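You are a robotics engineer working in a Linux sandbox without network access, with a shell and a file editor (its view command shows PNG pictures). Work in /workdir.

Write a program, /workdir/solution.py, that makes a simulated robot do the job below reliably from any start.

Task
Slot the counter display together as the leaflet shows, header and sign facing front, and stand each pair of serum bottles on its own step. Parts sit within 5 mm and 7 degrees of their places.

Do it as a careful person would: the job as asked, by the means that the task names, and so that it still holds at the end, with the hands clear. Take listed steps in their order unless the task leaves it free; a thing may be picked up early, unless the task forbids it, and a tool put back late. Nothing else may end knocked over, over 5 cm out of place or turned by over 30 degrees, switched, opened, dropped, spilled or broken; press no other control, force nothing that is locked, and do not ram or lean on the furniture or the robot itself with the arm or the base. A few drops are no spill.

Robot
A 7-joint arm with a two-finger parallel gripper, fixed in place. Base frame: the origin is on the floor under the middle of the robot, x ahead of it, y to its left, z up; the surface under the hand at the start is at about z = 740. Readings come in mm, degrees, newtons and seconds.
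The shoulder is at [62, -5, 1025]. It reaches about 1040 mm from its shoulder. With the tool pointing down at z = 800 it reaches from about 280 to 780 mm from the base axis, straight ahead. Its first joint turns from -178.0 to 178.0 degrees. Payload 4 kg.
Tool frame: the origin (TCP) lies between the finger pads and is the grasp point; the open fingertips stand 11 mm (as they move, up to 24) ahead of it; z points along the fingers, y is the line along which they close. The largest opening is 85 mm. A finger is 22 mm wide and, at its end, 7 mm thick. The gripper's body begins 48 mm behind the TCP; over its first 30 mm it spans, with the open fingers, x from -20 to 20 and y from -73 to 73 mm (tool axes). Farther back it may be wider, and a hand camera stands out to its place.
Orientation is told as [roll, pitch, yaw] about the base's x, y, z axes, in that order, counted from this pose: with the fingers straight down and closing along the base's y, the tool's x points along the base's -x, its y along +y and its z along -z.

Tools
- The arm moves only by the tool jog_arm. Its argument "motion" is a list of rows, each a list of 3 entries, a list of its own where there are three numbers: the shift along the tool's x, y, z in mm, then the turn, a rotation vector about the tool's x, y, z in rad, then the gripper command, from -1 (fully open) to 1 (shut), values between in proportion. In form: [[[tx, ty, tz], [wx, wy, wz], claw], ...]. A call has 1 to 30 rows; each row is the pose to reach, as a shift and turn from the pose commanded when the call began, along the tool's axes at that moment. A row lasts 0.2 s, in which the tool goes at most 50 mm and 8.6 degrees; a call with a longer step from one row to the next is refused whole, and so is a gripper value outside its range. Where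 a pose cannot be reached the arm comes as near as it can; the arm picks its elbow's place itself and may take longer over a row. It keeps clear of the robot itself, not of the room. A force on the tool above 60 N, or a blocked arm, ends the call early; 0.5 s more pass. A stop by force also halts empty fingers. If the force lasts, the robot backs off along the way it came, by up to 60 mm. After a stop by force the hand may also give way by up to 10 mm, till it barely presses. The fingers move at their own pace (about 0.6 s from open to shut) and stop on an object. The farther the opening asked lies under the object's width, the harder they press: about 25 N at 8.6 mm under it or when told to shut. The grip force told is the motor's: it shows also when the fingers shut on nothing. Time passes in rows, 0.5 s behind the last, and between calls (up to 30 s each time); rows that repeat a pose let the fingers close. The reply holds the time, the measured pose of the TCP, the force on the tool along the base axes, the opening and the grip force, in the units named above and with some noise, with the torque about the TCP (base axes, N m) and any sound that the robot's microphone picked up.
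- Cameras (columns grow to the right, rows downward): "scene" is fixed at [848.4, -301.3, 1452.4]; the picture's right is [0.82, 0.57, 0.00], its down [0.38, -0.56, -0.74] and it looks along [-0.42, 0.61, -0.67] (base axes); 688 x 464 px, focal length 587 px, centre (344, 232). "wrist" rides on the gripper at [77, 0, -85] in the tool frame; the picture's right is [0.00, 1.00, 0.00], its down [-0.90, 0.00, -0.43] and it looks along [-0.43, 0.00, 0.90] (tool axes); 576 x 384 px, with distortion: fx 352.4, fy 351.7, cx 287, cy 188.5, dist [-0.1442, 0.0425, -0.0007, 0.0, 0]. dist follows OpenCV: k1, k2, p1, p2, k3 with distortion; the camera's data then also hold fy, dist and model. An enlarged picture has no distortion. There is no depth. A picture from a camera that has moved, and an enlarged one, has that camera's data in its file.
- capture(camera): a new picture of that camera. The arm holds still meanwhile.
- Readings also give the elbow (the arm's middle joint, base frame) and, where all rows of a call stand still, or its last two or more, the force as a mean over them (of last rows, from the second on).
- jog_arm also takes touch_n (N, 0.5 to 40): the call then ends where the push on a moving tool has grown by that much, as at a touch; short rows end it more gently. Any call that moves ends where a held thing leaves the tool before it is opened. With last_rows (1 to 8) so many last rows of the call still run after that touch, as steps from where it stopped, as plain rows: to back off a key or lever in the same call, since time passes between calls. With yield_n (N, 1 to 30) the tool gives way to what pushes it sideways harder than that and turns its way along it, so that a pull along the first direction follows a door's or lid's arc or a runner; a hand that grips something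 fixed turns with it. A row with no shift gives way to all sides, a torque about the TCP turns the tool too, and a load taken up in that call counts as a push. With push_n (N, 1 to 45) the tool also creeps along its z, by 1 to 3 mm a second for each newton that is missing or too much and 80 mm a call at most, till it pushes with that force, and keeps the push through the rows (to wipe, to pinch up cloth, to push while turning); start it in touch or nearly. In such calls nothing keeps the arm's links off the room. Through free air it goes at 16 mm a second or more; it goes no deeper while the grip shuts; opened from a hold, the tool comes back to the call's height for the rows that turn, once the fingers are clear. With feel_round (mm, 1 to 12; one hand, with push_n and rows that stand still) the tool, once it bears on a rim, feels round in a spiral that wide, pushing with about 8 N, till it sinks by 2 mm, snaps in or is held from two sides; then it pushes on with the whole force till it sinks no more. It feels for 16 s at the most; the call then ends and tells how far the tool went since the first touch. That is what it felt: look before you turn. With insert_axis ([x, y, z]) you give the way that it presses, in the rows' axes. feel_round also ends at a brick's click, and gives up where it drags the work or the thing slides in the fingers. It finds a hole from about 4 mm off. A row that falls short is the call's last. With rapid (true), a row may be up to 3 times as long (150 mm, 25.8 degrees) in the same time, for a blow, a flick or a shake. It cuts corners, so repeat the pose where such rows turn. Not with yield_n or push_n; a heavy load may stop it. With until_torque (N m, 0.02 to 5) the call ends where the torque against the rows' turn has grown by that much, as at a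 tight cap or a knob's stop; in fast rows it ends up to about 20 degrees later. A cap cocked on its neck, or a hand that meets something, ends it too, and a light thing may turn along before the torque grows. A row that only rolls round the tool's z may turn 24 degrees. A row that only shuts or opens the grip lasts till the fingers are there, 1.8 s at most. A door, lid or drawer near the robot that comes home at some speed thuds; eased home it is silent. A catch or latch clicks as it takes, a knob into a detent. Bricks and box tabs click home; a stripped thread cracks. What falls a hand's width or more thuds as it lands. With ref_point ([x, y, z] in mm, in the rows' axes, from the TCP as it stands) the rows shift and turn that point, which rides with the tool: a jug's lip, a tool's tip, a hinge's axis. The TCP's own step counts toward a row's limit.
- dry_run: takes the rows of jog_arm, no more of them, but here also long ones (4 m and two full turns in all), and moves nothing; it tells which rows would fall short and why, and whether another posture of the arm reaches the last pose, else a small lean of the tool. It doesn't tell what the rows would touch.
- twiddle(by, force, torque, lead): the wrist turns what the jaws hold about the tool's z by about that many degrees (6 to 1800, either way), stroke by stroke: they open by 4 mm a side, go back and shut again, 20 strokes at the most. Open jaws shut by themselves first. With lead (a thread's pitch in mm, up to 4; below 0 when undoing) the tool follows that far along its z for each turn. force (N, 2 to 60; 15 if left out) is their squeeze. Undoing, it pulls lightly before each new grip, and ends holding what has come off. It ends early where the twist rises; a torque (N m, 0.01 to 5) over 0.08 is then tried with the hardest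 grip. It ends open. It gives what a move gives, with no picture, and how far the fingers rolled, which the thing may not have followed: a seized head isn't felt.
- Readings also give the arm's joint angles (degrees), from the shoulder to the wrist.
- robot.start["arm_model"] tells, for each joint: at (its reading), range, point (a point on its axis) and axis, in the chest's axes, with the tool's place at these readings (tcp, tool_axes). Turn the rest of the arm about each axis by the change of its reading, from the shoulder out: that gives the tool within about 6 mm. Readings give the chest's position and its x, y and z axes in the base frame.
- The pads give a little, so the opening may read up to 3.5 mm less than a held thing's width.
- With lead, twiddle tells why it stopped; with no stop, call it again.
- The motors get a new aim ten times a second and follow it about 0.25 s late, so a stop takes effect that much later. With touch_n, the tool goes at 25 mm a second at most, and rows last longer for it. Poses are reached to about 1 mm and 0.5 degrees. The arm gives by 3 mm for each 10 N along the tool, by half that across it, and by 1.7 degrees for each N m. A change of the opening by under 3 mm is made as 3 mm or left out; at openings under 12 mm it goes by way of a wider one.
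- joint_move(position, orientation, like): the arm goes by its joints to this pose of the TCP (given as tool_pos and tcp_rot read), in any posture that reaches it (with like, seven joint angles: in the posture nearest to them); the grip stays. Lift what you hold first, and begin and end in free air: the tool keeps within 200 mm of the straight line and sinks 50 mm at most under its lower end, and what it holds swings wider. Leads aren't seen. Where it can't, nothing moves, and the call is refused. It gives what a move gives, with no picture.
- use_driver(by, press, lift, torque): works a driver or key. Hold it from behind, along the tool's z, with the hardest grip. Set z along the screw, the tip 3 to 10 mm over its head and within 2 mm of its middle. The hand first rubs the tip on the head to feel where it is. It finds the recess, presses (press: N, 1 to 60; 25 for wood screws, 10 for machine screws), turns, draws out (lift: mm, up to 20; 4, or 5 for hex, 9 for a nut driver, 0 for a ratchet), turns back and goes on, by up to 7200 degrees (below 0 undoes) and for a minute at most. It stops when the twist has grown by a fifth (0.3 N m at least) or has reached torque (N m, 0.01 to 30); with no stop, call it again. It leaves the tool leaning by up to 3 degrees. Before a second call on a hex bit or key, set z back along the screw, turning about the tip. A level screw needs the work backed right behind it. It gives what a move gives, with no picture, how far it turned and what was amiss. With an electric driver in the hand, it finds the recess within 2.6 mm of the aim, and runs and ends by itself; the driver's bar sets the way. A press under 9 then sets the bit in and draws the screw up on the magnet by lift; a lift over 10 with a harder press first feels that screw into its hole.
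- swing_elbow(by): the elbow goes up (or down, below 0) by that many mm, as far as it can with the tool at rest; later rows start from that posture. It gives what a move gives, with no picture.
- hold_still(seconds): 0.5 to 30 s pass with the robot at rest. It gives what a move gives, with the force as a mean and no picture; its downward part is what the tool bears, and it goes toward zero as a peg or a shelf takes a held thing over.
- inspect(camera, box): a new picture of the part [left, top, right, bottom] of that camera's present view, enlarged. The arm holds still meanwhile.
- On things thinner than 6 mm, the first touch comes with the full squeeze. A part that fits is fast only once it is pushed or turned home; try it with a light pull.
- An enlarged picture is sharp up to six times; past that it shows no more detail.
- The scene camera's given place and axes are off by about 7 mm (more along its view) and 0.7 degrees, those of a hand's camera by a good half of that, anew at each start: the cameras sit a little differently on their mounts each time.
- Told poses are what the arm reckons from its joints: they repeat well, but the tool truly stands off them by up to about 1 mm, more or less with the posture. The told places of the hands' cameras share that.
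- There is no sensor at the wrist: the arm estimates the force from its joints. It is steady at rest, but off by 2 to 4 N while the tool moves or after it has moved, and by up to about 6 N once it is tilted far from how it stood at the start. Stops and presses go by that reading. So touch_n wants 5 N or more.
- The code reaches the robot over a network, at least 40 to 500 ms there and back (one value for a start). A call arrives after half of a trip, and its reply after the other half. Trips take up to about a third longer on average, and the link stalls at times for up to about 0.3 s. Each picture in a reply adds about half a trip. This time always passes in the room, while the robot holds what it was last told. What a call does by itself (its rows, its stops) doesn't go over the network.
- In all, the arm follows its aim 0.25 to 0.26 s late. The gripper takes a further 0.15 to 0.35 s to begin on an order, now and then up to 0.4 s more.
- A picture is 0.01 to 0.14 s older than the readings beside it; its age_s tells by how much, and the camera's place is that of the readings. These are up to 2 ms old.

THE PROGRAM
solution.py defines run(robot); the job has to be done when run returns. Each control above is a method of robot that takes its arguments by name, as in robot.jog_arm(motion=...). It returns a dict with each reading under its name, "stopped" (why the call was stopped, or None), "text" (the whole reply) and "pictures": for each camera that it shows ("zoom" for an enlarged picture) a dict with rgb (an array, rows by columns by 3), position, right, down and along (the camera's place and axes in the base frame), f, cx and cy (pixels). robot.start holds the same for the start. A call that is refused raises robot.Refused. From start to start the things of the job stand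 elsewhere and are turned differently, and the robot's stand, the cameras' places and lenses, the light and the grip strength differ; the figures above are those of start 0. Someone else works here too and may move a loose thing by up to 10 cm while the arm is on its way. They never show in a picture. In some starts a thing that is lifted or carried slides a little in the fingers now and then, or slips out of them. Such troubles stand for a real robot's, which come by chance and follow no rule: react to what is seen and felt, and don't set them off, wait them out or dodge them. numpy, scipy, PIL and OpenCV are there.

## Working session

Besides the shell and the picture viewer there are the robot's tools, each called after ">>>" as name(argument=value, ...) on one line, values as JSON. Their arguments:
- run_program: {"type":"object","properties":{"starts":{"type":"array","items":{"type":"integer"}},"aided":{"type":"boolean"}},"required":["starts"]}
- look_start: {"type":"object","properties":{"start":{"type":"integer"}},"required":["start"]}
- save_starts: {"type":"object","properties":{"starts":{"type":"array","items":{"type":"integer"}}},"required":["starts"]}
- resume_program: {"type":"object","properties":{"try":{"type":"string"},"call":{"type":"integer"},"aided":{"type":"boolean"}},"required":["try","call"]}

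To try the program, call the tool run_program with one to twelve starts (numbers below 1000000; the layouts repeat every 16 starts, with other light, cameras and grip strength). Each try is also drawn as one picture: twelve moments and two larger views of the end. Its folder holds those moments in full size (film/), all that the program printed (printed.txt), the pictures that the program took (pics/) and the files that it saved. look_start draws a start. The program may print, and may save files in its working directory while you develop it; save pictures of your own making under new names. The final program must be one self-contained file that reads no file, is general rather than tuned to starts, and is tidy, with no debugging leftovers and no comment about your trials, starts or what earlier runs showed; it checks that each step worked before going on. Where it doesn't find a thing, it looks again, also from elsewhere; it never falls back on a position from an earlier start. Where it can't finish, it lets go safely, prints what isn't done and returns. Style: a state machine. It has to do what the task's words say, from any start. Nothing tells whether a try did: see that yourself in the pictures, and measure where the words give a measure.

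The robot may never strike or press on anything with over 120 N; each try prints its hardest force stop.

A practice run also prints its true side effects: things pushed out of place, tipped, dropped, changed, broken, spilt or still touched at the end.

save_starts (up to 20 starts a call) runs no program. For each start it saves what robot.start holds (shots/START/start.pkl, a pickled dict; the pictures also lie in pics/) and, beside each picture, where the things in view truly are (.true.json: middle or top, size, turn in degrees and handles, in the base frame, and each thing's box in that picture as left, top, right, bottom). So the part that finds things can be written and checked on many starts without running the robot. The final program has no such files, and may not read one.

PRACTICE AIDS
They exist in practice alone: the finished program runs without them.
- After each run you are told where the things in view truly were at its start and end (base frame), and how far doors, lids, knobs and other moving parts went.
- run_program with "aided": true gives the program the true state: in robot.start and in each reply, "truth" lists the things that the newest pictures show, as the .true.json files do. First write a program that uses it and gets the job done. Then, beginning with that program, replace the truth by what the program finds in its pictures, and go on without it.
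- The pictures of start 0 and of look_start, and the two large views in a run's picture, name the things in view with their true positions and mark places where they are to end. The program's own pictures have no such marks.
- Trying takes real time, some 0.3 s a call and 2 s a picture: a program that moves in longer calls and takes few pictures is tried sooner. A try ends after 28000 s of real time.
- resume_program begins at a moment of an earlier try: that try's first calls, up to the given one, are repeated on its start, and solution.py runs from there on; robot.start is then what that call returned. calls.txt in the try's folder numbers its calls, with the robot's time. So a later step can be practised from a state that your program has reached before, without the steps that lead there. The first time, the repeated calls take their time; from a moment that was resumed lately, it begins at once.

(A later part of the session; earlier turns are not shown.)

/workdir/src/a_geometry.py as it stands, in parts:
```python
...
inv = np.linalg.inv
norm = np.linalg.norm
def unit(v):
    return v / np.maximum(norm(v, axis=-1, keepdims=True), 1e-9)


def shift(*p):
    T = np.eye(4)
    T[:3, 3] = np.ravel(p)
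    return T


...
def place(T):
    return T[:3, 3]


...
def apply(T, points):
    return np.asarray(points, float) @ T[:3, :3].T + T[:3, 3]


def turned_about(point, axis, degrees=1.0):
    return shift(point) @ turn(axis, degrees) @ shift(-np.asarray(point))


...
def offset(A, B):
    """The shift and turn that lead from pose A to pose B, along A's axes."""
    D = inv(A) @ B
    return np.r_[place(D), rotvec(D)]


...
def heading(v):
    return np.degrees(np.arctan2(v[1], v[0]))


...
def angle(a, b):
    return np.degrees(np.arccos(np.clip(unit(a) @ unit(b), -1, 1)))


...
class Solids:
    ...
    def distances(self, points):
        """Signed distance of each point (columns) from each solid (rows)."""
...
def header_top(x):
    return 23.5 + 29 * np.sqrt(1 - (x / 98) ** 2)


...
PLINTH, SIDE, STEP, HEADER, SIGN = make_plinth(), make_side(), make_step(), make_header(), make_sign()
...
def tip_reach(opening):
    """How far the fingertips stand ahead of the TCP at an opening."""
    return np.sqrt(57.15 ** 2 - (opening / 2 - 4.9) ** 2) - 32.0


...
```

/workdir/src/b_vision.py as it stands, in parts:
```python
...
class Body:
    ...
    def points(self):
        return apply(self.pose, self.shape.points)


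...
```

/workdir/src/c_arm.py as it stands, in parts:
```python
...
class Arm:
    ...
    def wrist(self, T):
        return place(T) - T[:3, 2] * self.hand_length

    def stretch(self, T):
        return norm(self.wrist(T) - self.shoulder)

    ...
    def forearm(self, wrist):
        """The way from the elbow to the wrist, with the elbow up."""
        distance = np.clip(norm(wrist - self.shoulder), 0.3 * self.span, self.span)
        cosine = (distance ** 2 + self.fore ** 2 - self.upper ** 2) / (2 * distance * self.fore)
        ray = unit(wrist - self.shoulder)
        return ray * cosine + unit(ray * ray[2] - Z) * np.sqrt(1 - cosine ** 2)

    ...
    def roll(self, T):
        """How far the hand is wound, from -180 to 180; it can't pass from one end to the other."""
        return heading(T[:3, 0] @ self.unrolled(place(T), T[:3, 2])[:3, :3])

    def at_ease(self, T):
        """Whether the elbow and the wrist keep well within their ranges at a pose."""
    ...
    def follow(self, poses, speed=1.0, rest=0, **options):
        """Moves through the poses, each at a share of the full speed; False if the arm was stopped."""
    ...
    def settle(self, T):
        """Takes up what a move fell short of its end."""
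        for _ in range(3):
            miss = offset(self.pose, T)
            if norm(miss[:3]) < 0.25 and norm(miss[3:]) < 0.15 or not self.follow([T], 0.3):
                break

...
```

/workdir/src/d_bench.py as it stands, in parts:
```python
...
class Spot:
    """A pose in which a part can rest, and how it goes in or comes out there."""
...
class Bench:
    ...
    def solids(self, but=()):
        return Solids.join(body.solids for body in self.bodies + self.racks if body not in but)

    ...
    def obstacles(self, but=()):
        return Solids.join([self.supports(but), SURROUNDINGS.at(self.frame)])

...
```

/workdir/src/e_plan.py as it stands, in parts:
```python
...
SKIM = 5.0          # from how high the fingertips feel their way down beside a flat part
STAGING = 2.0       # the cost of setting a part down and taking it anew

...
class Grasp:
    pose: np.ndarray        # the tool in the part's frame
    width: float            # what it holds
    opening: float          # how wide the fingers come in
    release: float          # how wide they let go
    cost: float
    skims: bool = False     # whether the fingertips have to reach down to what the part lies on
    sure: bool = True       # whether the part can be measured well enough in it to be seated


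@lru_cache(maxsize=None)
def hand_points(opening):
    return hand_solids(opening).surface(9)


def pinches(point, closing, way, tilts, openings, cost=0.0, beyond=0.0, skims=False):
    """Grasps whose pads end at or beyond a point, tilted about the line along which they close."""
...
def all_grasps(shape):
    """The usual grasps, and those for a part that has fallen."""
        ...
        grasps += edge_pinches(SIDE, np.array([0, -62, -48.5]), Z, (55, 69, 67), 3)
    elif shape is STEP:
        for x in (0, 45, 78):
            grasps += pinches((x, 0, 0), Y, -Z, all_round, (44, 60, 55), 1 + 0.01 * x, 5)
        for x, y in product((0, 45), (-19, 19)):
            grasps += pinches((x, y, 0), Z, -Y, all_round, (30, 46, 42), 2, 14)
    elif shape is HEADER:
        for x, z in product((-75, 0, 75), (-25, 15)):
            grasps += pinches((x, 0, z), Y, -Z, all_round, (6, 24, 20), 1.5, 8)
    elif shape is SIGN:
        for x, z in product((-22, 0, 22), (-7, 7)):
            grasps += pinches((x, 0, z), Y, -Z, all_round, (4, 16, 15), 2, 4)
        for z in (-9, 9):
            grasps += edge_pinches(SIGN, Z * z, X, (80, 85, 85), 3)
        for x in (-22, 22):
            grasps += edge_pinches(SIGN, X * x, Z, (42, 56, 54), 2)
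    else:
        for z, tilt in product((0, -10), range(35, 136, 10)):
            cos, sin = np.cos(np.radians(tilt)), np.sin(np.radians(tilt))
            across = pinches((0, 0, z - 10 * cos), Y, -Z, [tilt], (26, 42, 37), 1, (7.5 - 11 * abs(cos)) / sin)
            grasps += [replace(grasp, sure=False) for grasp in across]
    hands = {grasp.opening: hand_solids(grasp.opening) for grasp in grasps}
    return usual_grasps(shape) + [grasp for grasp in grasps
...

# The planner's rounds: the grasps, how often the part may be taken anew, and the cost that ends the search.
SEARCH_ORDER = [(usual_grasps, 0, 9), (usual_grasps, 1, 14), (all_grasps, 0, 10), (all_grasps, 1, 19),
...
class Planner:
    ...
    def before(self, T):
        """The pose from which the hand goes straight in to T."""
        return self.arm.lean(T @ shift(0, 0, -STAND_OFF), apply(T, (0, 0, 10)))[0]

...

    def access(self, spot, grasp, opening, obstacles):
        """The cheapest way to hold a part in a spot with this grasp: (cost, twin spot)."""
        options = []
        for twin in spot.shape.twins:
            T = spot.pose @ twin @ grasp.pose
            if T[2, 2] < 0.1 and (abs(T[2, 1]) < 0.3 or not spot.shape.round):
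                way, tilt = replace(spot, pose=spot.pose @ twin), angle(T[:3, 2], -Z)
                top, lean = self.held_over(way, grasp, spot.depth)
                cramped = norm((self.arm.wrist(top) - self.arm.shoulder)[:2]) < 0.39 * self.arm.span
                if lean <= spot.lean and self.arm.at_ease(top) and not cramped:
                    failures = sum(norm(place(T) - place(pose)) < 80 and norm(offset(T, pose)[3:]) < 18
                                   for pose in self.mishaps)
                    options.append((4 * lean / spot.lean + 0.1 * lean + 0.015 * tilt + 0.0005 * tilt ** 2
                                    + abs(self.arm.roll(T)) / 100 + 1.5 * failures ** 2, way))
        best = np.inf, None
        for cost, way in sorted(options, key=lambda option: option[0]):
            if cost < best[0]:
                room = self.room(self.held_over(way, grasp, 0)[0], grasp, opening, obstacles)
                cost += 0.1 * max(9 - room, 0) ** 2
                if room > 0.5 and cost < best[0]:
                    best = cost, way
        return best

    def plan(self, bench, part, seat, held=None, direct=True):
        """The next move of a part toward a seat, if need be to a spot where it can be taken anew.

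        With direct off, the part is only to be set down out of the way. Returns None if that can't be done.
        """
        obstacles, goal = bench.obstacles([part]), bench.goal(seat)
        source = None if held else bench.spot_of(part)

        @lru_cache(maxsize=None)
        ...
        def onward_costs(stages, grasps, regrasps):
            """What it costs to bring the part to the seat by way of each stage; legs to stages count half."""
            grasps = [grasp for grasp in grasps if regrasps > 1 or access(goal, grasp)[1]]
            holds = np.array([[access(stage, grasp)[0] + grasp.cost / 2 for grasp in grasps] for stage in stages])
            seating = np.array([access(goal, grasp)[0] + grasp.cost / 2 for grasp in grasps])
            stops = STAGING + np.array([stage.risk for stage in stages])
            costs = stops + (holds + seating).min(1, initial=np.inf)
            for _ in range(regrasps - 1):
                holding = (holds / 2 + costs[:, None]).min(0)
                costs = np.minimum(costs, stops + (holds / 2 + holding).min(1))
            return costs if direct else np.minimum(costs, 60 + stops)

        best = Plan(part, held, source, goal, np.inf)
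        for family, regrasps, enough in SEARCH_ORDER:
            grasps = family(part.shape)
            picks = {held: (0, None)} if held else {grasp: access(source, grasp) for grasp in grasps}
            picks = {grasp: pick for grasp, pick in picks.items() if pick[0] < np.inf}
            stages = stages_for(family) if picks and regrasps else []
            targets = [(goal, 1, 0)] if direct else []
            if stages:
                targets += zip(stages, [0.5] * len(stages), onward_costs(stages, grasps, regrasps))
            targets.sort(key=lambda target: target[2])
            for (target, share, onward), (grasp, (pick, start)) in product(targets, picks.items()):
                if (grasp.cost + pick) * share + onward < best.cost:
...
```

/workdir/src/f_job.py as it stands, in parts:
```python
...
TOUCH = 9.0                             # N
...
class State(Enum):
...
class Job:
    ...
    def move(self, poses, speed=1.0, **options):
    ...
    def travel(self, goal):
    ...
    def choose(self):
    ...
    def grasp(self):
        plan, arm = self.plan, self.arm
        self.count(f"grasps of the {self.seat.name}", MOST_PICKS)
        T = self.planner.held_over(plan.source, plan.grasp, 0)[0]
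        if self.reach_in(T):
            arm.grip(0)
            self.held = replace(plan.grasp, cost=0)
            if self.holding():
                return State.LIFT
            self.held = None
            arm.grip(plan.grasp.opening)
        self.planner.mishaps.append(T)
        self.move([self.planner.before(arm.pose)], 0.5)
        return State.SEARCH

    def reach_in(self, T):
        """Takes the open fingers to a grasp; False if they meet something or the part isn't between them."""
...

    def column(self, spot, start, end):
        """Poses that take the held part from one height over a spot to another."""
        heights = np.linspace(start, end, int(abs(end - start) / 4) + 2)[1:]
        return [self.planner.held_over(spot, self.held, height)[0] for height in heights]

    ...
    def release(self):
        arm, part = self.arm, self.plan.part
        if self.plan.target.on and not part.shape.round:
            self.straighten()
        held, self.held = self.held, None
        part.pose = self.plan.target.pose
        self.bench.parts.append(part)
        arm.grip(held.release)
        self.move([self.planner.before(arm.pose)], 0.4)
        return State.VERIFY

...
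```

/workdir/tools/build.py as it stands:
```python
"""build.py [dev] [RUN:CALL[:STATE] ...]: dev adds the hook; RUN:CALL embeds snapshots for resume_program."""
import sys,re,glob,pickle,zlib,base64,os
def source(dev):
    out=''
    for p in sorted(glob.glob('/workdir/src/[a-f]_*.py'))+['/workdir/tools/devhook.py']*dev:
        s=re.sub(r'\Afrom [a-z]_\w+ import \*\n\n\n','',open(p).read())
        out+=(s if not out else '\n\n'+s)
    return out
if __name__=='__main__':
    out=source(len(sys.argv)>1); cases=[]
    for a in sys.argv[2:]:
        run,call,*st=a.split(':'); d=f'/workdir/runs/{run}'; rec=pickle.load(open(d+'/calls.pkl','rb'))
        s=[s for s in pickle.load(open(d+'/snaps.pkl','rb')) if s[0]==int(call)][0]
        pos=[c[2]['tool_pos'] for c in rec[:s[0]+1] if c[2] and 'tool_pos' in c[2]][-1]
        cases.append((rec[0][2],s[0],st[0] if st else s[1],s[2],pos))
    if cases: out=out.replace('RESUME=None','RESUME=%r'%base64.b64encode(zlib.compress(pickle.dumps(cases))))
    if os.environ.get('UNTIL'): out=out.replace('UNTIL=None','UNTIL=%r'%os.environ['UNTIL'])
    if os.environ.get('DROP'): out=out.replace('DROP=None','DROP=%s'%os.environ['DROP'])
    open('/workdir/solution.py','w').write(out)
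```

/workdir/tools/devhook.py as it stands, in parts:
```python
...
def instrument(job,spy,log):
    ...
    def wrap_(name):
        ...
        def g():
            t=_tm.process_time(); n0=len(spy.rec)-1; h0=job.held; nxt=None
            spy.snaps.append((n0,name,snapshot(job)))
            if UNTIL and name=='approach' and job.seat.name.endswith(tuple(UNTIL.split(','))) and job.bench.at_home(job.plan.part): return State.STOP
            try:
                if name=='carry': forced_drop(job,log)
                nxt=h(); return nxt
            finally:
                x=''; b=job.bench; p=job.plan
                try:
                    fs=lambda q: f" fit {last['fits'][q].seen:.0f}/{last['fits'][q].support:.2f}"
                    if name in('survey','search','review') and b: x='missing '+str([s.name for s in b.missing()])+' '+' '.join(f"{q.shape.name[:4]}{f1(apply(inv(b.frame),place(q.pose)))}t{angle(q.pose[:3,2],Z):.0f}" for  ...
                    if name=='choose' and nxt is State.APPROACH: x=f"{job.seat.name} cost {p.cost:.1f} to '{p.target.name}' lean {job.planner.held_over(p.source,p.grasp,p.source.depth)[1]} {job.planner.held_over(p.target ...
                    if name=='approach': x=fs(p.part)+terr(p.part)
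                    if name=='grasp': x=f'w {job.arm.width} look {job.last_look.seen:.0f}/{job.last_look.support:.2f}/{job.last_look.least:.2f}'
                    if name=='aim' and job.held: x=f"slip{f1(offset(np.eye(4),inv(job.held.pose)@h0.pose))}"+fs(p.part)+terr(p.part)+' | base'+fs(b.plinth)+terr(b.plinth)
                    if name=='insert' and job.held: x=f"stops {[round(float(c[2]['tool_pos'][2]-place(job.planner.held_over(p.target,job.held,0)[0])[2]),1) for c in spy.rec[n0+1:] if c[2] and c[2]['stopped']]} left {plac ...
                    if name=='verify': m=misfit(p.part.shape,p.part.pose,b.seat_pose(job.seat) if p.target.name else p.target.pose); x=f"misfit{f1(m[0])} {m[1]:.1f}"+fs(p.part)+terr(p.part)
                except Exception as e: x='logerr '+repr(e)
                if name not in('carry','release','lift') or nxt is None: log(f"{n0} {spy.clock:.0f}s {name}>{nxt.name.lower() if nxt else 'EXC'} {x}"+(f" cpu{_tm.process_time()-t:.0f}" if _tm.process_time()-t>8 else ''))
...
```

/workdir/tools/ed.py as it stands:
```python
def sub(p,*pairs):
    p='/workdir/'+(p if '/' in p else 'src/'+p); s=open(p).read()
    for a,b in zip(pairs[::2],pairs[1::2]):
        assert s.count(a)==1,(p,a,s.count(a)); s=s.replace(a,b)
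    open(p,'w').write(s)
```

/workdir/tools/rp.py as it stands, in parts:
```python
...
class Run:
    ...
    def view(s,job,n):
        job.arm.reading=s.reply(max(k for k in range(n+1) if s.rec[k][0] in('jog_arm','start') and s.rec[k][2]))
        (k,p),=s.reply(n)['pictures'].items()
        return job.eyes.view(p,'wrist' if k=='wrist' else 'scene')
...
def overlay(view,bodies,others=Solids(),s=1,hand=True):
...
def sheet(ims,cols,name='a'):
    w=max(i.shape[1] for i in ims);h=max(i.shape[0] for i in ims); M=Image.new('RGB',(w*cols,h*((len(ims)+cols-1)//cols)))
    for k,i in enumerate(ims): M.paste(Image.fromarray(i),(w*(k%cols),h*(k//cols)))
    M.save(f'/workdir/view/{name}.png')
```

```bash
cd /workdir && cat > /tmp/e2.py <<'E'
from ed import sub
sub('src/e_plan.py',
'''STAGING = 2.0 ''','''SLANT = 40.0        # of the fingers that scoop up a lying plate
RIM = 12.0          # how far they reach over its edge in the end
STAGING = 2.0 ''',
'''    sure: bool = True ''','''    scoops: bool = False    # whether it takes a lying plate by an edge that has a gap under it
    sure: bool = True ''',
'''            grasps += pinches((x, 0, z), Y, -Z, all_round, (6, 24, 20), 1.5, 8)
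''','''            grasps += pinches((x, 0, z), Y, -Z, all_round, (6, 24, 20), 1.5, 8)
        rim = [((x, 0, header_top(x)), unit(np.array([-x, 0, -270]))) for x in range(-60, 61, 20)]
        rim += [((x, 0, -52.5), Z) for x in range(-50, 51, 25)]
        rim += [((x, 0, z), -X * np.sign(x)) for x, z in product((-98, 98), (-38, -15, 8))]
        grasps += [replace(grasp, scoops=True, sure=False) for point, way in rim
                   for grasp in pinches(point, Y, way, [0], (6, 26, 20), 3, RIM)]
''',
'''# The planner's rounds''','''def scooping(part, grasp):
    """The tool's poses that hook a fingertip under the edge of a lying plate and raise it into a grasp."""
    flat = part.pose @ grasp.pose
    fingers, under = flat[:3, 2], -np.sign(flat[2, 1])
    hinge, axis = part.points[(part.points @ fingers).argmax()], unit(np.cross(Z, fingers))
    turns = [turned_about(hinge, axis, degrees) for degrees in np.linspace(0, SLANT + 90 - angle(fingers, Z), 9)]
    T = turns[-1] @ flat
    edge = apply(flat, (0, under * grasp.width / 2, tip_reach(grasp.width) - RIM))
    pads = [apply(T, (0, under * grasp.opening / 2, tip_reach(grasp.opening) - depth))
            for depth in np.linspace(RIM / 2, RIM, 8)]
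    arc = [shift(apply(raised, edge) - pad) @ T for raised, pad in zip(turns, pads)]
    return [shift(np.cross(axis, Z) * -8) @ arc[0], *arc, T]


# The planner's rounds''',
'''    def plan(self, bench''','''    def scoop_access(self, part, grasp, obstacles):
        """What it costs to scoop a plate up, and the spot that it is raised to."""
        if abs((part.pose @ grasp.pose)[2, 1]) > 0.8:
            way = scooping(part, grasp)
            room = min(self.room(T, grasp, grasp.opening, obstacles) for T in way[:2])
            if room > 0 and self.arm.at_ease(way[0]) and self.arm.at_ease(way[1]):
                raised = Spot(part.shape, way[-1] @ inv(grasp.pose), 10, 0, 2)
                cost, spot = self.access(raised, grasp, grasp.opening, obstacles)
                return cost + 0.3 * max(4 - room, 0) + self.failures(way[0]) ** 2, spot
        return np.inf, None

    def plan(self, bench''',
'''                    failures = sum(norm(place(T) - place(pose)) < 80 and norm(offset(T, pose)[3:]) < 18
                                   for pose in self.mishaps)
''','',
'''1.5 * failures ** 2''','''1.5 * self.failures(T) ** 2''',
'''    def access(self, spot, grasp, opening, obstacles):
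''','''    def failures(self, T):
        return sum(norm(place(T) - place(pose)) < 80 and norm(offset(T, pose)[3:]) < 18 for pose in self.mishaps)

    def access(self, spot, grasp, opening, obstacles):
''',
'''        @lru_cache(maxsize=None)
        def stages_for(family):''','''        @lru_cache(maxsize=None)
        def pick_up(grasp):
            return self.scoop_access(part, grasp, obstacles) if grasp.scoops else access(source, grasp)

        @lru_cache(maxsize=None)
        def stages_for(family):''',
'''{grasp: access(source, grasp) for grasp in grasps}''','''{grasp: pick_up(grasp) for grasp in grasps}''')
sub('src/e_plan.py',''' + self.failures(way[0]) ** 2, spot''',''', spot''')
sub('src/f_job.py',
'''        if self.reach_in(T):
''','''        if self.scoop() if plan.grasp.scoops else self.reach_in(T):
''',
'''    def column(self''','''    def scoop(self):
        """Raises a lying plate by its edge till it lies along the fingers; False if they meet something."""
        arm, way = self.arm, scooping(self.plan.part, self.plan.grasp)
        self.travel(self.planner.before(way[0]))
        arm.follow(way[:1], 0.3, touch_n=TOUCH)
        if norm(place(arm.pose) - place(way[0])) > 4:
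            return False
        arm.settle(way[0])
        return arm.follow(way[1:], 0.08)

    def column(self''',
'''        self.move([self.planner.before(arm.pose)], 0.4)
        return State.VERIFY''','''        self.move([self.planner.before(arm.pose)], 0.4, rest=6)
        return State.VERIFY''')
sub('tools/devhook.py',"x=f'w {job.arm.width} look {job.last_look.seen:.0f}/{job.last_look.support:.2f}/{job.last_look.least:.2f}'","x=f'w {job.arm.width}'+(' scoop' if p.grasp.scoops else f' look {job.last_look.seen:.0f}/{job.last_look.support:.2f}/{job.last_look.least:.2f}')")
E
PYTHONPATH=tools:$PYTHONPATH python /tmp/e2.py; cat > /tmp/s1.py <<'E'
from rp import *
for name in ('030_start212','030_start216','030_start218','016_start121'):
    r=Run(name); s=[s for s in r.snaps if s[1]=='search'][-1 if name.startswith('016') else 0]
    n=[q[0] for q in r.snaps if q[1]=='choose' and q[0]>=s[0]]
    if name.startswith('016'): n=[q[0] for q in r.snaps if q[1]=='choose' and q[0]>176]
    job=r.job(n[0],'choose'); b=job.bench
    h=[p for p in b.parts if p.shape is HEADER]
    if not h: print(name,'no header'); continue
    h=h[0]; print(name,n[0],apply(inv(b.frame),place(h.pose)),(inv(b.frame)@h.pose)[:3,1:3].T.ravel())
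    ob=b.obstacles([h])
    for g in all_grasps(HEADER):
        if g.scoops:
            c,sp=job.planner.scoop_access(h,g,ob)
            if sp: print('   ',apply(g.pose,(0,0,13)),'%.1f'%c)
    t=time.time(); print(job.choose(),job.seat.name,job.plan and (job.plan.part.shape.name,job.plan.cost,job.plan.grasp.scoops,apply(job.plan.grasp.pose,(0,0,13)),apply(inv(b.frame),place(job.plan.target.pose))),time.time()-t)
E
PYTHONPATH=tools:$PYTHONPATH python /tmp/s1.py
```

```text
030_start212 166 [-252.17   22.42   14.19] [-0.   -0.    1.   -0.01 -1.   -0.  ]
    [ 0.    0.   52.62] 3.5
    [60.03  0.   46.54] 3.7
    [60.03  0.   46.54] 4.0
State.APPROACH header ('header', np.float64(8.813812047099882), True, array([ 0.  ,  0.  , 52.62]), array([-160.01,  -85.36,   52.5 ])) 36.94029664993286
030_start216 166 [-252.83   22.49   13.91] [-0.    0.    1.    0.01 -1.    0.  ]
    [ 0.    0.   52.62] 3.5
    [60.03  0.   46.54] 3.7
State.APPROACH header ('header', np.float64(8.903686443587825), True, array([ 0.  ,  0.  , 52.62]), array([-159.64,  -85.39,   52.5 ])) 37.50377416610718
030_start218 189 [-154.03  -53.22   22.22] [-0.1  -0.    0.99  0.86 -0.5   0.09]
State.APPROACH sign ('sign', np.float64(9.58564805410488), False, array([ 0.  , -2.58,  9.09]), array([-250.04,   74.73,   21.  ])) 4.749971389770508
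016_start121 186 [184.15 155.45  49.76] [-0.75  0.66  0.04  0.11  0.06  0.99]
State.APPROACH header ('header', np.float64(5.155717481665314), False, array([-49.14,   0.  ,  10.65]), array([  1.79,  89.22, 162.74])) 0.5899596214294434
```

```bash
cd /workdir && cat > /tmp/s2.py <<'E'
from rp import *
for name,n in (('030_start218',189),('030_start212',166)):
    r=Run(name); job=r.job(n,'choose'); b=job.bench; P=job.planner
    h=[p for p in b.parts if p.shape is HEADER][0]; ob=b.obstacles([h])
    print([(k.shape.name,apply(inv(b.frame),place(k.pose)).round(),round(heading((inv(b.frame)@k.pose)[:3,0]))) for k in b.racks])
    for g in [g for g in all_grasps(HEADER) if g.scoops]:
        w=scooping(h,g)
        raised = Spot(HEADER, w[-1] @ inv(g.pose), 10, 0, 2)
        pts=apply(w[1],hand_points(26)); d=ob.distances(pts); k=np.unravel_index(d.argmin(),d.shape)
        print(apply(g.pose,(0,0,13)).round(),[round(P.room(T,g,26,ob),1) for T in w[:2]],job.arm.at_ease(w[0]),'%.1f'%P.access(raised,g,26,ob)[0],'worst',hand_points(26)[k[1]].round(),apply(inv(b.frame),pts[k[1]]).round(), round(job.arm.stretch(w[0])/job.arm.span,2),round(job.arm.roll(w[0])))
E
PYTHONPATH=tools:$PYTHONPATH python /tmp/s2.py | sed 's/np.float64//g' | cut -c1-200; UNTIL=bottle python tools/build.py dev 030_start212:166 030_start216:166
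```

```text
[('rack', array([-160.,  -86.,    6.]), -90), ('rack', array([-220.,  -86.,    6.]), -90), ('rack', array([-250.,   75.,    6.]), 180), ('rack', array([-315.,  -81.,    6.]), 180)]
[-60.   0.  47.] [(-10.8), (-11.1)] False inf worst [  7. -53. -45.] [ -92. -182.   29.] 0.58 -154
[-60.   0.  47.] [(-10.8), (-11.1)] True 2.3 worst [ -7.  53. -45.] [ -92. -182.   29.] 0.58 26
[-40.   0.  50.] [(-9.6), (-4.0)] False inf worst [-14. -71. -72.] [ -37. -165.   36.] 0.63 -157
[-40.   0.  50.] [(-9.6), (-4.0)] True 2.3 worst [ 14.  71. -72.] [ -37. -165.   36.] 0.63 23
[-20.   0.  52.] [(-9.7), (-4.3)] False inf worst [ 14. -71. -72.] [ -37. -166.   36.] 0.68 -159
[-20.   0.  52.] [(-9.7), (-4.3)] True 2.3 worst [-14.  71. -72.] [ -37. -166.   36.] 0.68 21
[ 0.  0. 53.] [(-5.4), (-0.5)] False inf worst [ -4. -20.   9.] [-96. -82.  25.] 0.73 -160
[ 0.  0. 53.] [(-5.4), (-3.6)] True 7.5 worst [106.   4. -75.] [ -2. -20.  95.] 0.73 20
[20.  0. 52.] [(-9.5), (-4.7)] False inf worst [ -4. -20.  17.] [-92. -61.  20.] 0.79 -161
[20.  0. 52.] [(-9.5), (-4.7)] True 3.5 worst [ 4. 20. 17.] [-92. -61.  20.] 0.79 19
[40.  0. 50.] [(-9.4), (-8.7)] False inf worst [-11. -20.  25.] [-87. -33.  16.] 0.84 -161
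[40.  0. 50.] [(-9.4), (-8.7)] True 6.2 worst [11. 20. 25.] [-87. -33.  16.] 0.84 19
[60.  0. 47.] [(-8.5), (-8.5)] False inf worst [ 11. -20.  25.] [-87. -35.  16.] 0.89 -160
[60.  0. 47.] [(-8.5), (-8.5)] True inf worst [-11.  20.  25.] [-87. -35.  16.] 0.89 20
[-50.   0. -53.] [(-2.1), (-3.7)] False inf worst [  4. -20.  17.] [-227.  -63.    8.] 1.13 22
[-50.   0. -53.] [(-2.1), (-3.7)] False inf worst [-4. 20. 17.] [-227.  -63.    8.] 1.13 -158
[-25.   0. -53.] [(-3.4), (-3.3)] False inf worst [ -4. -20.  25.] [-213.  -51.    4.] 1.15 20
[-25.   0. -53.] [(-3.4), (-3.3)] False inf worst [ 4. 20. 25.] [-213.  -51.    4.] 1.15 -160
[  0.   0. -53.] [(-2.6), (-1.0)] False inf worst [-11. -20.  17.] [-210.  -33.   10.] 1.17 17
[  0.   0. -53.] [(-2.6), (-1.0)] False inf worst [11. 20. 17.] [-210.  -33.   10.] 1.17 -163
[ 25.   0. -53.] [(6.1), (6.1)] False inf worst [-11. -20.  25.] [-192.  -14.    6.] 1.19 15
[ 25.   0. -53.] [(6.1), (6.1)] False inf worst [11. 20. 25.] [-192.  -14.    6.] 1.19 -165
[ 50.   0. -53.] [(7.4), (7.4)] False inf worst [-11. -20.  25.] [-180.    8.    7.] 1.21 13
[ 50.   0. -53.] [(7.4), (7.4)] False inf worst [11. 20. 25.] [-180.    8.    7.] 1.21 -167
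[-98.   0. -38.] [(-3.4), (-2.5)] True 2.5 worst [-11. -20.  17.] [-228. -130.    7.] 0.61 -38
[-98.   0. -38.] [(-3.4), (-2.5)] False inf worst [11. 20. 17.] [-228. -130.    7.] 0.61 142
[-98.   0. -15.] [(-3.6), (-3.2)] True 2.5 worst [ -4. -20.  25.] [-212. -132.    3.] 0.58 -38
[-98.   0. -15.] [(-3.6), (-3.2)] False inf worst [ 4. 20. 25.] [-212. -132.    3.] 0.58 142
[-98.   0.   8.] [(-0.5), (0.5)] False 2.5 worst [ 11. -20.  17.] [-208. -143.   10.] 0.55 -38
[-98.   0.   8.] [(-0.5), (0.5)] False inf worst [-11.  20.  17.] [-208. -143.   10.] 0.55 142
[ 98.   0. -38.] [(-39.1), (-33.1)] False inf worst [ -25.  -39. -310.] [-22. 295. 211.] 1.33 147
[ 98.   0. -38.] [(-48.4), (-42.4)] False inf worst [  88.   48. -190.] [-117.  255.  123.] 1.33 -33
[ 98.   0. -15.] [(-28.1), (-22.1)] False inf worst [ -25.  -39. -310.] [ -2. 284. 213.] 1.32 144
[ 98.   0. -15.] [(-37.4), (-31.4)] False inf worst [  88.   48. -190.] [-97. 243. 125.] 1.32 -36
[98.  0.  8.] [(-17.1), (-11.1)] False inf worst [ -25.  -39. -310.] [ 18. 272. 215.] 1.3 142
[98.  0.  8.] [(-26.4), (-20.4)] False inf worst [  88.   48. -190.] [-77. 232. 127.] 1.3 -38
[('rack', array([-160.,  -85.,    6.]), -90), ('rack', array([-219.,  -85.,    6.]), -90), ('rack', array([-250.,   75.,    6.]), -180), ('rack', array([-315.,  -81.,    6.]), 180)]
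[-60.   0.  47.] [(-1.6), (-1.5)] True 2.5 worst [ -0. -45. -31.] [-326.  -80.   18.] 0.68 -47
[-60.   0.  47.] [(-1.6), (-1.5)] False inf worst [  0.  45. -31.] [-326.  -80.   18.] 0.68 133
[-40.   0.  50.] [(-2.0), (-2.0)] True 2.6 worst [ 14. -33. -39.] [-316.  -81.   32.] 0.64 -51
[-40.   0.  50.] [(-2.0), (-2.0)] False inf worst [-14.  33. -39.] [-316.  -81.   32.] 0.64 129
[-20.   0.  52.] [(-1.6), (-1.0)] True 2.6 worst [ -0. -41. -24.] [-277.  -80.   17.] 0.6 -57
[-20.   0.  52.] [(-1.6), (-1.0)] False inf worst [  0.  41. -24.] [-277.  -80.   17.] 0.6 123
[ 0.  0. 53.] [(1.4), (1.4)] True 2.7 worst [ 11. -20.  25.] [-264.  -30.    1.] 0.57 -64
[ 0.  0. 53.] [(1.4), (1.4)] False inf worst [-11.  20.  25.] [-264.  -30.    1.] 0.57 116
[20.  0. 52.] [(-1.9), (-1.4)] True 2.7 worst [ -4. -20.  17.] [-229.  -36.    7.] 0.55 -72
[20.  0. 52.] [(-1.9), (-1.4)] False inf worst [ 4. 20. 17.] [-229.  -36.    7.] 0.55 108
[40.  0. 50.] [(-1.3), (-1.2)] True 2.8 worst [ 11. -20.  25.] [-224.  -30.    1.] 0.54 -80
[40.  0. 50.] [(-1.3), (-1.2)] True 3.0 worst [-11.  20.  25.] [-224.  -30.    1.] 0.54 100
[60.  0. 47.] [(1.5), (1.5)] True 2.9 worst [ 11. -20.  25.] [-203.  -27.    1.] 0.53 -89
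[60.  0. 47.] [(1.5), (0.4)] True 2.9 worst [106.  12. -75.] [-74. -72.  72.] 0.53 91
[-50.   0. -53.] [(-73.7), (-72.3)] False inf worst [  12.  -44. -274.] [-286.  320.  175.] 1.38 122
[-50.   0. -53.] [(-73.7), (-72.3)] False inf worst [ -12.   44. -274.] [-286.  320.  175.] 1.38 -58
[-25.   0. -53.] [(-77.4), (-73.6)] False inf worst [  -4.  -46. -274.] [-278.  321.  174.] 1.37 119
[-25.   0. -53.] [(-77.4), (-73.6)] False inf worst [   4.   46. -274.] [-278.  321.  174.] 1.37 -61
[  0.   0. -53.] [(-77.2), (-73.3)] False inf worst [  -4.  -46. -274.] [-253.  320.  174.] 1.36 116
[  0.   0. -53.] [(-77.2), (-73.3)] False inf worst [   4.   46. -274.] [-253.  320.  174.] 1.36 -64
[ 25.   0. -53.] [(-76.9), (-73.0)] False inf worst [  -4.  -46. -274.] [-228.  320.  174.] 1.36 113
[ 25.   0. -53.] [(-76.9), (-73.0)] False inf worst [   4.   46. -274.] [-228.  320.  174.] 1.36 -67
[ 50.   0. -53.] [(-76.6), (-72.7)] False inf worst [  -4.  -46. -274.] [-203.  320.  175.] 1.35 110
[ 50.   0. -53.] [(-76.6), (-72.7)] False inf worst [   4.   46. -274.] [-203.  320.  175.] 1.35 -70
[-98.   0. -38.] [(1.6), (1.6)] False inf worst [-11. -20.  25.] [-350.   51.    2.] 1.23 -4
[-98.   0. -38.] [(1.6), (1.6)] False inf worst [11. 20. 25.] [-350.   51.    2.] 1.23 176
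[-98.   0. -15.] [(1.5), (1.5)] False inf worst [-11. -20.  25.] [-350.   28.    1.] 1.21 -3
[-98.   0. -15.] [(1.5), (1.5)] False inf worst [11. 20. 25.] [-350.   28.    1.] 1.21 177
[-98.   0.   8.] [(1.4), (1.4)] False inf worst [-11. -20.  25.] [-351.    5.    1.] 1.18 -1
[-98.   0.   8.] [(1.4), (1.4)] False inf worst [11. 20. 25.] [-351.    5.    1.] 1.18 179
[ 98.   0. -38.] [(-6.3), (-5.8)] False inf worst [ -13.    4. -140.] [-43.  71. 127.] 0.99 -152
[ 98.   0. -38.] [(-6.3), (-5.8)] True 2.4 worst [  13.   -4. -140.] [-43.  71. 127.] 0.99 28
[ 98.   0. -15.] [(-6.4), (-6.0)] False inf worst [  34.  -19. -122.] [-43.   1.  97.] 0.96 -158
[ 98.   0. -15.] [(-6.4), (-6.0)] True 2.3 worst [ -34.   19. -122.] [-43.   1.  97.] 0.96 22
[98.  0.  8.] [(-6.5), (-6.0)] False inf worst [  12.   -9. -110.] [-59.   0.  97.] 0.93 -162
[98.  0.  8.] [(-6.5), (-6.0)] True 2.3 worst [ -12.    9. -110.] [-59.   0.  97.] 0.93 18
```

>>> resume_program(try="030_start212", call=166, aided=true)

```text
start 212: the program ran to its end; ended at 397 s after 51 calls; force stops 0; side effects: none; picture: runs/031_start212/film.png
truly, at the start (base frame, mm): display side middle [383.0, 468.0, 824.0], turned -45.0 degrees; display side middle [341.0, 511.0, 824.0], turned -45.0 degrees; display step middle [783.0, 288.0, 763.0], turned -45.0 degrees; serum bottle middle [503.0, 256.0, 782.0], turned -175.0 degrees; serum bottle middle [376.0, 362.0, 782.0], turned -95.0 degrees; display step middle [726.0, 231.0, 763.0], turned -45.0 degrees; serum bottle middle [581.0, 157.0, 782.0], turned 30.0 degrees; serum bottle middle [458.0, 280.0, 782.0], turned -45.0 degrees; display step middle [670.0, 175.0, 763.0], turned -45.0 degrees; serum bottle middle [417.0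, 321.0, 782.0], turned -70.0 degrees; serum bottle middle [540.0, 198.0, 782.0], turned 5.0 degrees; display header middle [433.0, 645.0, 800.0], turned -45.0 degrees; display sign middle [277.0, 581.0, 769.0], turned -45.0 degrees; display work board middle [528.0, 387.0, 750.0], turned -45.0 degrees; display plinth middle [557.0, 416.0, 761.0], turned -45.0 degrees
truly, at the end (base frame, mm): display side middle [616.0, 373.0, 830.0], turned -45.0 degrees; display side middle [516.0, 472.0, 830.0], turned -45.0 degrees; display step middle [597.0, 454.0, 867.0], turned -45.0 degrees; serum bottle middle [504.0, 256.0, 782.0], turned -175.0 degrees; serum bottle middle [376.0, 362.0, 782.0], turned -95.0 degrees; display step middle [561.0, 416.0, 837.0], turned -45.0 degrees; serum bottle middle [581.0, 157.0, 782.0], turned 30.0 degrees; serum bottle middle [458.0, 280.0, 782.0], turned -45.0 degrees; display step middle [523.0, 379.0, 807.0], turned -45.0 degrees; serum bottle middle [417.0, 321.0, 782.0], turned -70.0 degrees; serum bottle middle [540.0, 198.0, 782.0], turned 5.0 degrees; display header middle [622.0, 479.0, 912.0], turned -45.0 degrees; display sign middle [277.0, 581.0, 769.0], turned -45.0 degrees; display plinth middle [559.0, 416.0, 761.0], turned -45.0 degrees; display work board middle [528.0, 387.0, 750.0], turned -45.0 degrees; display leaflet middle [732.0, 650.0, 873.0], turned -60.0 degrees
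Not done: left purple bottle, right purple bottle, left yellow bottle, right yellow bottle, left pink bottle, right pink bottle, sign
```

```bash
cd /workdir && cut -c1-200 runs/031_start212/log.txt
```

```text
166 0s choose>approach header cost 8.8 to '' lean 0.0 0.0 tilt 50 0 w6 at(-160.0 -85.4 52.5)t0 cpu35
166 318s approach>grasp  fit 1627/0.92 err(-0.2 0.4 -1.5) tilt 90/90
170 334s grasp>lift w 6.0 scoop
179 341s aim>insert slip(-1.1 -0.8 2.9 0.7 0.6 0.1) fit 2077/0.97 err(-0.9 1.6 -2.2) tilt 1/1 | base fit 1000/0.88 err(-1.5 -0.1 -1.3) tilt 0/0
181 349s insert>release stops [0.4] left 0.4 F(-1.2 0.2 -0.6) probes 7
188 354s verify>choose misfit(-0.5 1.0 -0.1) 0.1 fit 2112/0.94 err(-1.3 1.0 -1.6) tilt 0/0
190 354s choose>approach header cost 3.5 to 'header' lean 0.0 8.25 tilt 0 0 w6
190 359s approach>grasp  fit 1981/0.98 err(-1.0 1.0 -2.0) tilt 0/0
194 370s grasp>lift w 6.0 look 166/0.93/0.92
204 378s aim>insert slip(0.5 0.6 -0.8 -0.1 -0.2 0.0) fit 1322/0.90 err(-1.5 1.1 -2.2) tilt 9/9 | base fit 2757/0.96 err(-1.3 0.5 -0.9) tilt 0/0
206 386s insert>release stops [10.5] left 10.5 F(-1.3 -0.7 -0.7) probes 7
213 391s verify>choose misfit(-0.3 1.4 1.0) 0.1 fit 2390/0.85 err(-2.2 1.1 -0.3) tilt 0/0
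215 391s choose>approach left purple bottle cost 0.2 to 'left purple bottle' lean 0.0 0.0 tilt 5 5 w26
```

>>> resume_program(try="030_start216", call=166, aided=true)

```text
start 216: the program ran to its end; ended at 352 s after 51 calls; force stops 0; side effects: none; picture: runs/032_start216/film.png
truly, at the start (base frame, mm): display side middle [383.0, 468.0, 824.0], turned -45.0 degrees; display side middle [341.0, 511.0, 824.0], turned -45.0 degrees; display step middle [783.0, 288.0, 763.0], turned -45.0 degrees; serum bottle middle [499.0, 239.0, 782.0], turned -20.0 degrees; serum bottle middle [376.0, 362.0, 782.0], turned -95.0 degrees; display step middle [726.0, 231.0, 763.0], turned -45.0 degrees; serum bottle middle [581.0, 157.0, 782.0], turned 30.0 degrees; serum bottle middle [458.0, 280.0, 782.0], turned -45.0 degrees; display step middle [670.0, 175.0, 763.0], turned -45.0 degrees; serum bottle middle [417.0, 321.0, 782.0], turned -70.0 degrees; serum bottle middle [540.0, 198.0, 782.0], turned 5.0 degrees; display header middle [433.0, 645.0, 800.0], turned -45.0 degrees; display sign middle [277.0, 581.0, 769.0], turned -45.0 degrees; display work board middle [528.0, 387.0, 750.0], turned -45.0 degrees; display plinth middle [557.0, 416.0, 761.0], turned -45.0 degrees
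truly, at the end (base frame, mm): display side middle [615.0, 373.0, 830.0], turned -45.0 degrees; display side middle [516.0, 472.0, 830.0], turned -45.0 degrees; display step middle [597.0, 454.0, 867.0], turned -45.0 degrees; serum bottle middle [499.0, 239.0, 782.0], turned -20.0 degrees; serum bottle middle [376.0, 362.0, 782.0], turned -95.0 degrees; display step middle [559.0, 417.0, 837.0], turned -45.0 degrees; serum bottle middle [581.0, 157.0, 782.0], turned 30.0 degrees; serum bottle middle [458.0, 280.0, 782.0], turned -45.0 degrees; display step middle [522.0, 379.0, 807.0], turned -45.0 degrees; serum bottle middle [417.0, 321.0, 782.0], turned -70.0 degrees; serum bottle middle [540.0, 198.0, 782.0], turned 5.0 degrees; display header middle [622.0, 479.0, 912.0], turned -45.0 degrees; display sign middle [277.0, 581.0, 769.0], turned -45.0 degrees; display plinth middle [558.0, 416.0, 761.0], turned -45.0 degrees; display work board middle [528.0, 387.0, 750.0], turned -45.0 degrees; display leaflet middle [734.0, 629.0, 873.0], turned -47.0 degrees
Not done: left purple bottle, right purple bottle, left yellow bottle, right yellow bottle, left pink bottle, right pink bottle, sign
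```

```bash
cd /workdir && cut -c1-200 runs/032_start216/log.txt | sed -n '3,5p'; cat > /tmp/e3.py <<'E'
from ed import sub
sub('src/e_plan.py',
'''        rim = [((x, 0, header_top(x)), unit(np.array([-x, 0, -270]))) for x in range(-60, 61, 20)]
        rim += [((x, 0, -52.5), Z) for x in range(-50, 51, 25)]
        rim += [((x, 0, z), -X * np.sign(x)) for x, z in product((-98, 98), (-38, -15, 8))]
''','''        rim = [((x, 0, header_top(x)), -unit(np.array([x / 98 ** 2, 0, (header_top(x) - 23.5) / 29 ** 2])))
               for x in 98 * np.cos(np.radians(range(10, 171, 5)))]
        rim += [((x, 0, -52.5), Z) for x in (-86, *range(-56, 57, 8), 86)]
        rim += [((x, 0, z), -X * np.sign(x)) for x, z in product((-98, 98), range(-42, 20, 8))]
''',
'''            grasps = [grasp for grasp in grasps if regrasps > 1 or access(goal, grasp)[1]]
''','''            grasps = [grasp for grasp in grasps if not grasp.scoops and (regrasps > 1 or access(goal, grasp)[1])]
''')
E
PYTHONPATH=tools:$PYTHONPATH python /tmp/e3.py;  PYTHONPATH=tools:$PYTHONPATH python /tmp/s1.py | cut -c1-200 | grep -v "^   " 
```

```text
170 299s grasp>lift w 6.0 scoop
179 305s aim>insert slip(2.8 0.2 2.1 0.5 -0.4 0.0) fit 1957/0.99 err(0.1 1.1 -1.1) tilt 1/1 | base fit 1178/0.89 err(0.9 0.5 -1.5) tilt 0/0
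181 312s insert>release stops [1.0] left 1.0 F(-0.3 0.9 1.3) probes 7
030_start212 166 [-252.17   22.42   14.19] [-0.   -0.    1.   -0.01 -1.   -0.  ]
State.APPROACH header ('header', np.float64(8.813812047099882), True, array([ 0.  ,  0.  , 52.62]), array([-160.01,  -85.36,   52.5 ])) 37.397154569625854
030_start216 166 [-252.83   22.49   13.91] [-0.    0.    1.    0.01 -1.    0.  ]
State.APPROACH header ('header', np.float64(8.903686443587825), True, array([ 0.  ,  0.  , 52.62]), array([-159.64,  -85.39,   52.5 ])) 36.883880615234375
030_start218 189 [-154.03  -53.22   22.22] [-0.1  -0.    0.99  0.86 -0.5   0.09]
State.APPROACH sign ('sign', np.float64(9.58564805410488), False, array([ 0.  , -2.58,  9.09]), array([-250.04,   74.73,   21.  ])) 5.304846286773682
016_start121 186 [184.15 155.45  49.76] [-0.75  0.66  0.04  0.11  0.06  0.99]
State.APPROACH header ('header', np.float64(5.155717481665314), False, array([-49.14,   0.  ,  10.65]), array([  1.79,  89.22, 162.74])) 0.4975707530975342
```

```bash
cd /workdir && cat > /tmp/s2.py <<'E'
from rp import *
for name,n in (('030_start218',189),):
    r=Run(name); job=r.job(n,'choose'); b=job.bench; P=job.planner
    h=[p for p in b.parts if p.shape is HEADER][0]; ob=b.obstacles([h])
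    for g in [g for g in all_grasps(HEADER) if g.scoops]:
        w=scooping(h,g)
        raised = Spot(HEADER, w[-1] @ inv(g.pose), 10, 0, 2)
        pts=apply(w[1],hand_points(26)); d=ob.distances(pts); k=np.unravel_index(d.argmin(),d.shape)
        rooms=[round(P.room(T,g,26,ob),1) for T in w[:2]]
        if min(rooms)>-3 and job.arm.stretch(w[0])<job.arm.span*1.05 and abs(job.arm.roll(w[0]))<100: print(apply(g.pose,(0,0,13)).round(),rooms,job.arm.at_ease(w[0]),'%.1f'%P.access(raised,g,26,ob)[0],'worst',hand_points(26)[k[1]].round(),apply(inv(b.frame),pts[k[1]]).round(), round(job.arm.stretch(w[0])/job.arm.span,2),round(job.arm.roll(w[0])),round(angle(job.arm.forearm(job.arm.wrist(w[0])),w[0][:3,2])))
    ns=[k for k in range(181,190) if r.rec[k][0] in('capture','inspect')]
    sheet([overlay(r.view(job,k),[h],b.solids([h])) for k in ns[:4]],2)
E
PYTHONPATH=tools:$PYTHONPATH python /tmp/s2.py | sed 's/np.float64//g' | cut -c1-200
```

```text
[-9.  0. 53.] [(-1.9), (-0.7)] True 2.5 worst [-20.  52. -94.] [ -27. -161.   65.] 0.71 20 53
[-80.   0.  40.] [(1.0), (-1.5)] False 2.4 worst [11. 20. 25.] [-150. -136.   10.] 0.5 36 45
[-85.   0.  38.] [(0.2), (-2.6)] False 2.5 worst [11. 20. 25.] [-154. -139.    9.] 0.48 41 47
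[-89.   0.  36.] [(2.5), (0.3)] False 2.6 worst [ 4. 20. 25.] [-164. -146.    8.] 0.45 48 48
[-92.   0.  34.] [(4.7), (1.6)] False 2.7 worst [ 4. 13. 25.] [-169. -144.   14.] 0.43 59 51
[-95.   0.  31.] [(5.7), (1.7)] False 2.8 worst [ 4. 13. 25.] [-172. -145.   13.] 0.41 75 54
[-97.   0.  29.] [(6.1), (1.5)] False 2.9 worst [-11. -13.  25.] [-167. -146.   14.] 0.42 -83 53
[-97.   0.  29.] [(6.1), (1.5)] False 2.9 worst [11. 13. 25.] [-167. -146.   14.] 0.42 97 53
[-98.   0.  -2.] [(-2.5), (-2.7)] True 2.5 worst [ 11. -13.  25.] [-212. -128.    9.] 0.56 -38 45
[-98.   0.   6.] [(-2.2), (-1.2)] False 2.5 worst [ 11. -20.  17.] [-210. -142.    9.] 0.55 -38 45
[-98.   0.  14.] [(4.9), (4.9)] False 2.5 worst [ 11. -20.  25.] [-200. -140.    5.] 0.54 -38 45
```

```bash
cd /workdir && cat > /tmp/e4.py <<'E'
from ed import sub
sub('src/e_plan.py',
'''SLANT = 40.0        # of the fingers that scoop up a lying plate
RIM = 12.0          # how far they reach over its edge in the end
''','''RIM = 12.0          # how far the fingers reach over the edge of a plate that they scoop up
''',
'''    scoops: bool = False    # whether it takes a lying plate by an edge that has a gap under it
''','''    scoop: float = 0.0      # the fingers' slant, if it takes a lying plate by an edge with a gap under it
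''',
'''        grasps += [replace(grasp, scoops=True, sure=False) for point, way in rim
                   for grasp in pinches(point, Y, way, [0], (6, 26, 20), 3, RIM)]
''','''        for (point, way), (slant, opening, cost) in product(rim, ((40, 26, 3), (55, 32, 5))):
            grasps += [replace(grasp, scoop=slant, sure=False)
                       for grasp in pinches(point, Y, way, [0], (6, opening, 20), cost, RIM)]
''',
'''    turns = [turned_about(hinge, axis, degrees) for degrees in np.linspace(0, SLANT + 90 - angle(fingers, Z), 9)]
''','''    turns = [turned_about(hinge, axis, up) for up in np.linspace(0, grasp.scoop + 90 - angle(fingers, Z), 9)]
''',
'if grasp.scoops else access','if grasp.scoop else access','if not grasp.scoops and','if not grasp.scoop and')
sub('src/f_job.py','plan.grasp.scoops','plan.grasp.scoop')
sub('tools/devhook.py','p.grasp.scoops','p.grasp.scoop')
E
PYTHONPATH=tools:$PYTHONPATH python /tmp/e4.py; sed -i 's/\.scoops/.scoop/g' /tmp/s1.py;  PYTHONPATH=tools:$PYTHONPATH python /tmp/s1.py | cut -c1-200 | grep -v "^   "; UNTIL=bottle python tools/build.py dev 030_start218:189
```

```text
030_start212 166 [-252.17   22.42   14.19] [-0.   -0.    1.   -0.01 -1.   -0.  ]
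State.APPROACH header ('header', np.float64(8.813812047099882), 40, array([ 0.  ,  0.  , 52.62]), array([-160.01,  -85.36,   52.5 ])) 39.66718363761902
030_start216 166 [-252.83   22.49   13.91] [-0.    0.    1.    0.01 -1.    0.  ]
State.APPROACH header ('header', np.float64(8.903686443587825), 40, array([ 0.  ,  0.  , 52.62]), array([-159.64,  -85.39,   52.5 ])) 45.11920166015625
030_start218 189 [-154.03  -53.22   22.22] [-0.1  -0.    0.99  0.86 -0.5   0.09]
State.APPROACH header ('header', np.float64(11.228174539092592), 55, array([-41.43,   0.  ,  49.9 ]), array([-159.98,  -85.63,   52.5 ])) 30.292349338531494
016_start121 186 [184.15 155.45  49.76] [-0.75  0.66  0.04  0.11  0.06  0.99]
State.APPROACH header ('header', np.float64(5.155717481665314), 0.0, array([-49.14,   0.  ,  10.65]), array([  1.79,  89.22, 162.74])) 0.582120418548584
```

>>> resume_program(try="030_start218", call=189, aided=true)

```text
start 218: the program ran to its end; ended at 961 s after 213 calls; force stops 0; side effects: none; picture: runs/033_start218/film.png
truly, at the start (base frame, mm): display side middle [454.0, 468.0, 824.0], turned -45.0 degrees; display side middle [412.0, 511.0, 824.0], turned -45.0 degrees; display step middle [853.0, 288.0, 763.0], turned -45.0 degrees; serum bottle middle [570.0, 239.0, 782.0], turned -20.0 degrees; serum bottle middle [436.0, 355.0, 782.0], turned 142.0 degrees; display step middle [797.0, 231.0, 763.0], turned -45.0 degrees; serum bottle middle [652.0, 157.0, 782.0], turned 30.0 degrees; serum bottle middle [529.0, 280.0, 782.0], turned -45.0 degrees; display step middle [740.0, 175.0, 763.0], turned -45.0 degrees; serum bottle middle [488.0, 321.0, 782.0], turned -70.0 degrees; serum bottle middle [611.0, 198.0, 782.0],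 turned 5.0 degrees; display header middle [503.0, 645.0, 800.0], turned -45.0 degrees; display sign middle [348.0, 581.0, 769.0], turned -45.0 degrees
truly, at the end (base frame, mm): display side middle [684.0, 369.0, 830.0], turned -45.0 degrees; display side middle [585.0, 468.0, 830.0], turned -45.0 degrees; display step middle [666.0, 450.0, 867.0], turned -45.0 degrees; serum bottle middle [570.0, 237.0, 782.0], turned -20.0 degrees; serum bottle middle [436.0, 352.0, 782.0], turned 142.0 degrees; display step middle [628.0, 413.0, 837.0], turned -45.0 degrees; serum bottle middle [652.0, 155.0, 782.0], turned 30.0 degrees; serum bottle middle [529.0, 278.0, 782.0], turned -45.0 degrees; display step middle [591.0, 375.0, 807.0], turned -44.0 degrees; serum bottle middle [488.0, 318.0, 782.0], turned -70.0 degrees; serum bottle middle [611.0, 196.0, 782.0], turned 5.0 degrees; display header middle [491.0, 496.0, 771.0], turned 15.0 degrees; display sign middle [349.0, 579.0, 769.0], turned -45.0 degrees; display plinth middle [628.0, 413.0, 761.0], turned -45.0 degrees; display work board middle [600.0, 385.0, 750.0], turned -45.0 degrees; display leaflet middle [890.0, 527.0, 873.0], turned -51.0 degrees
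Stopped: too many grasps of the header
Not done: header, left purple bottle, right purple bottle, left yellow bottle, right yellow bottle, left pink bottle, right pink bottle, sign
```

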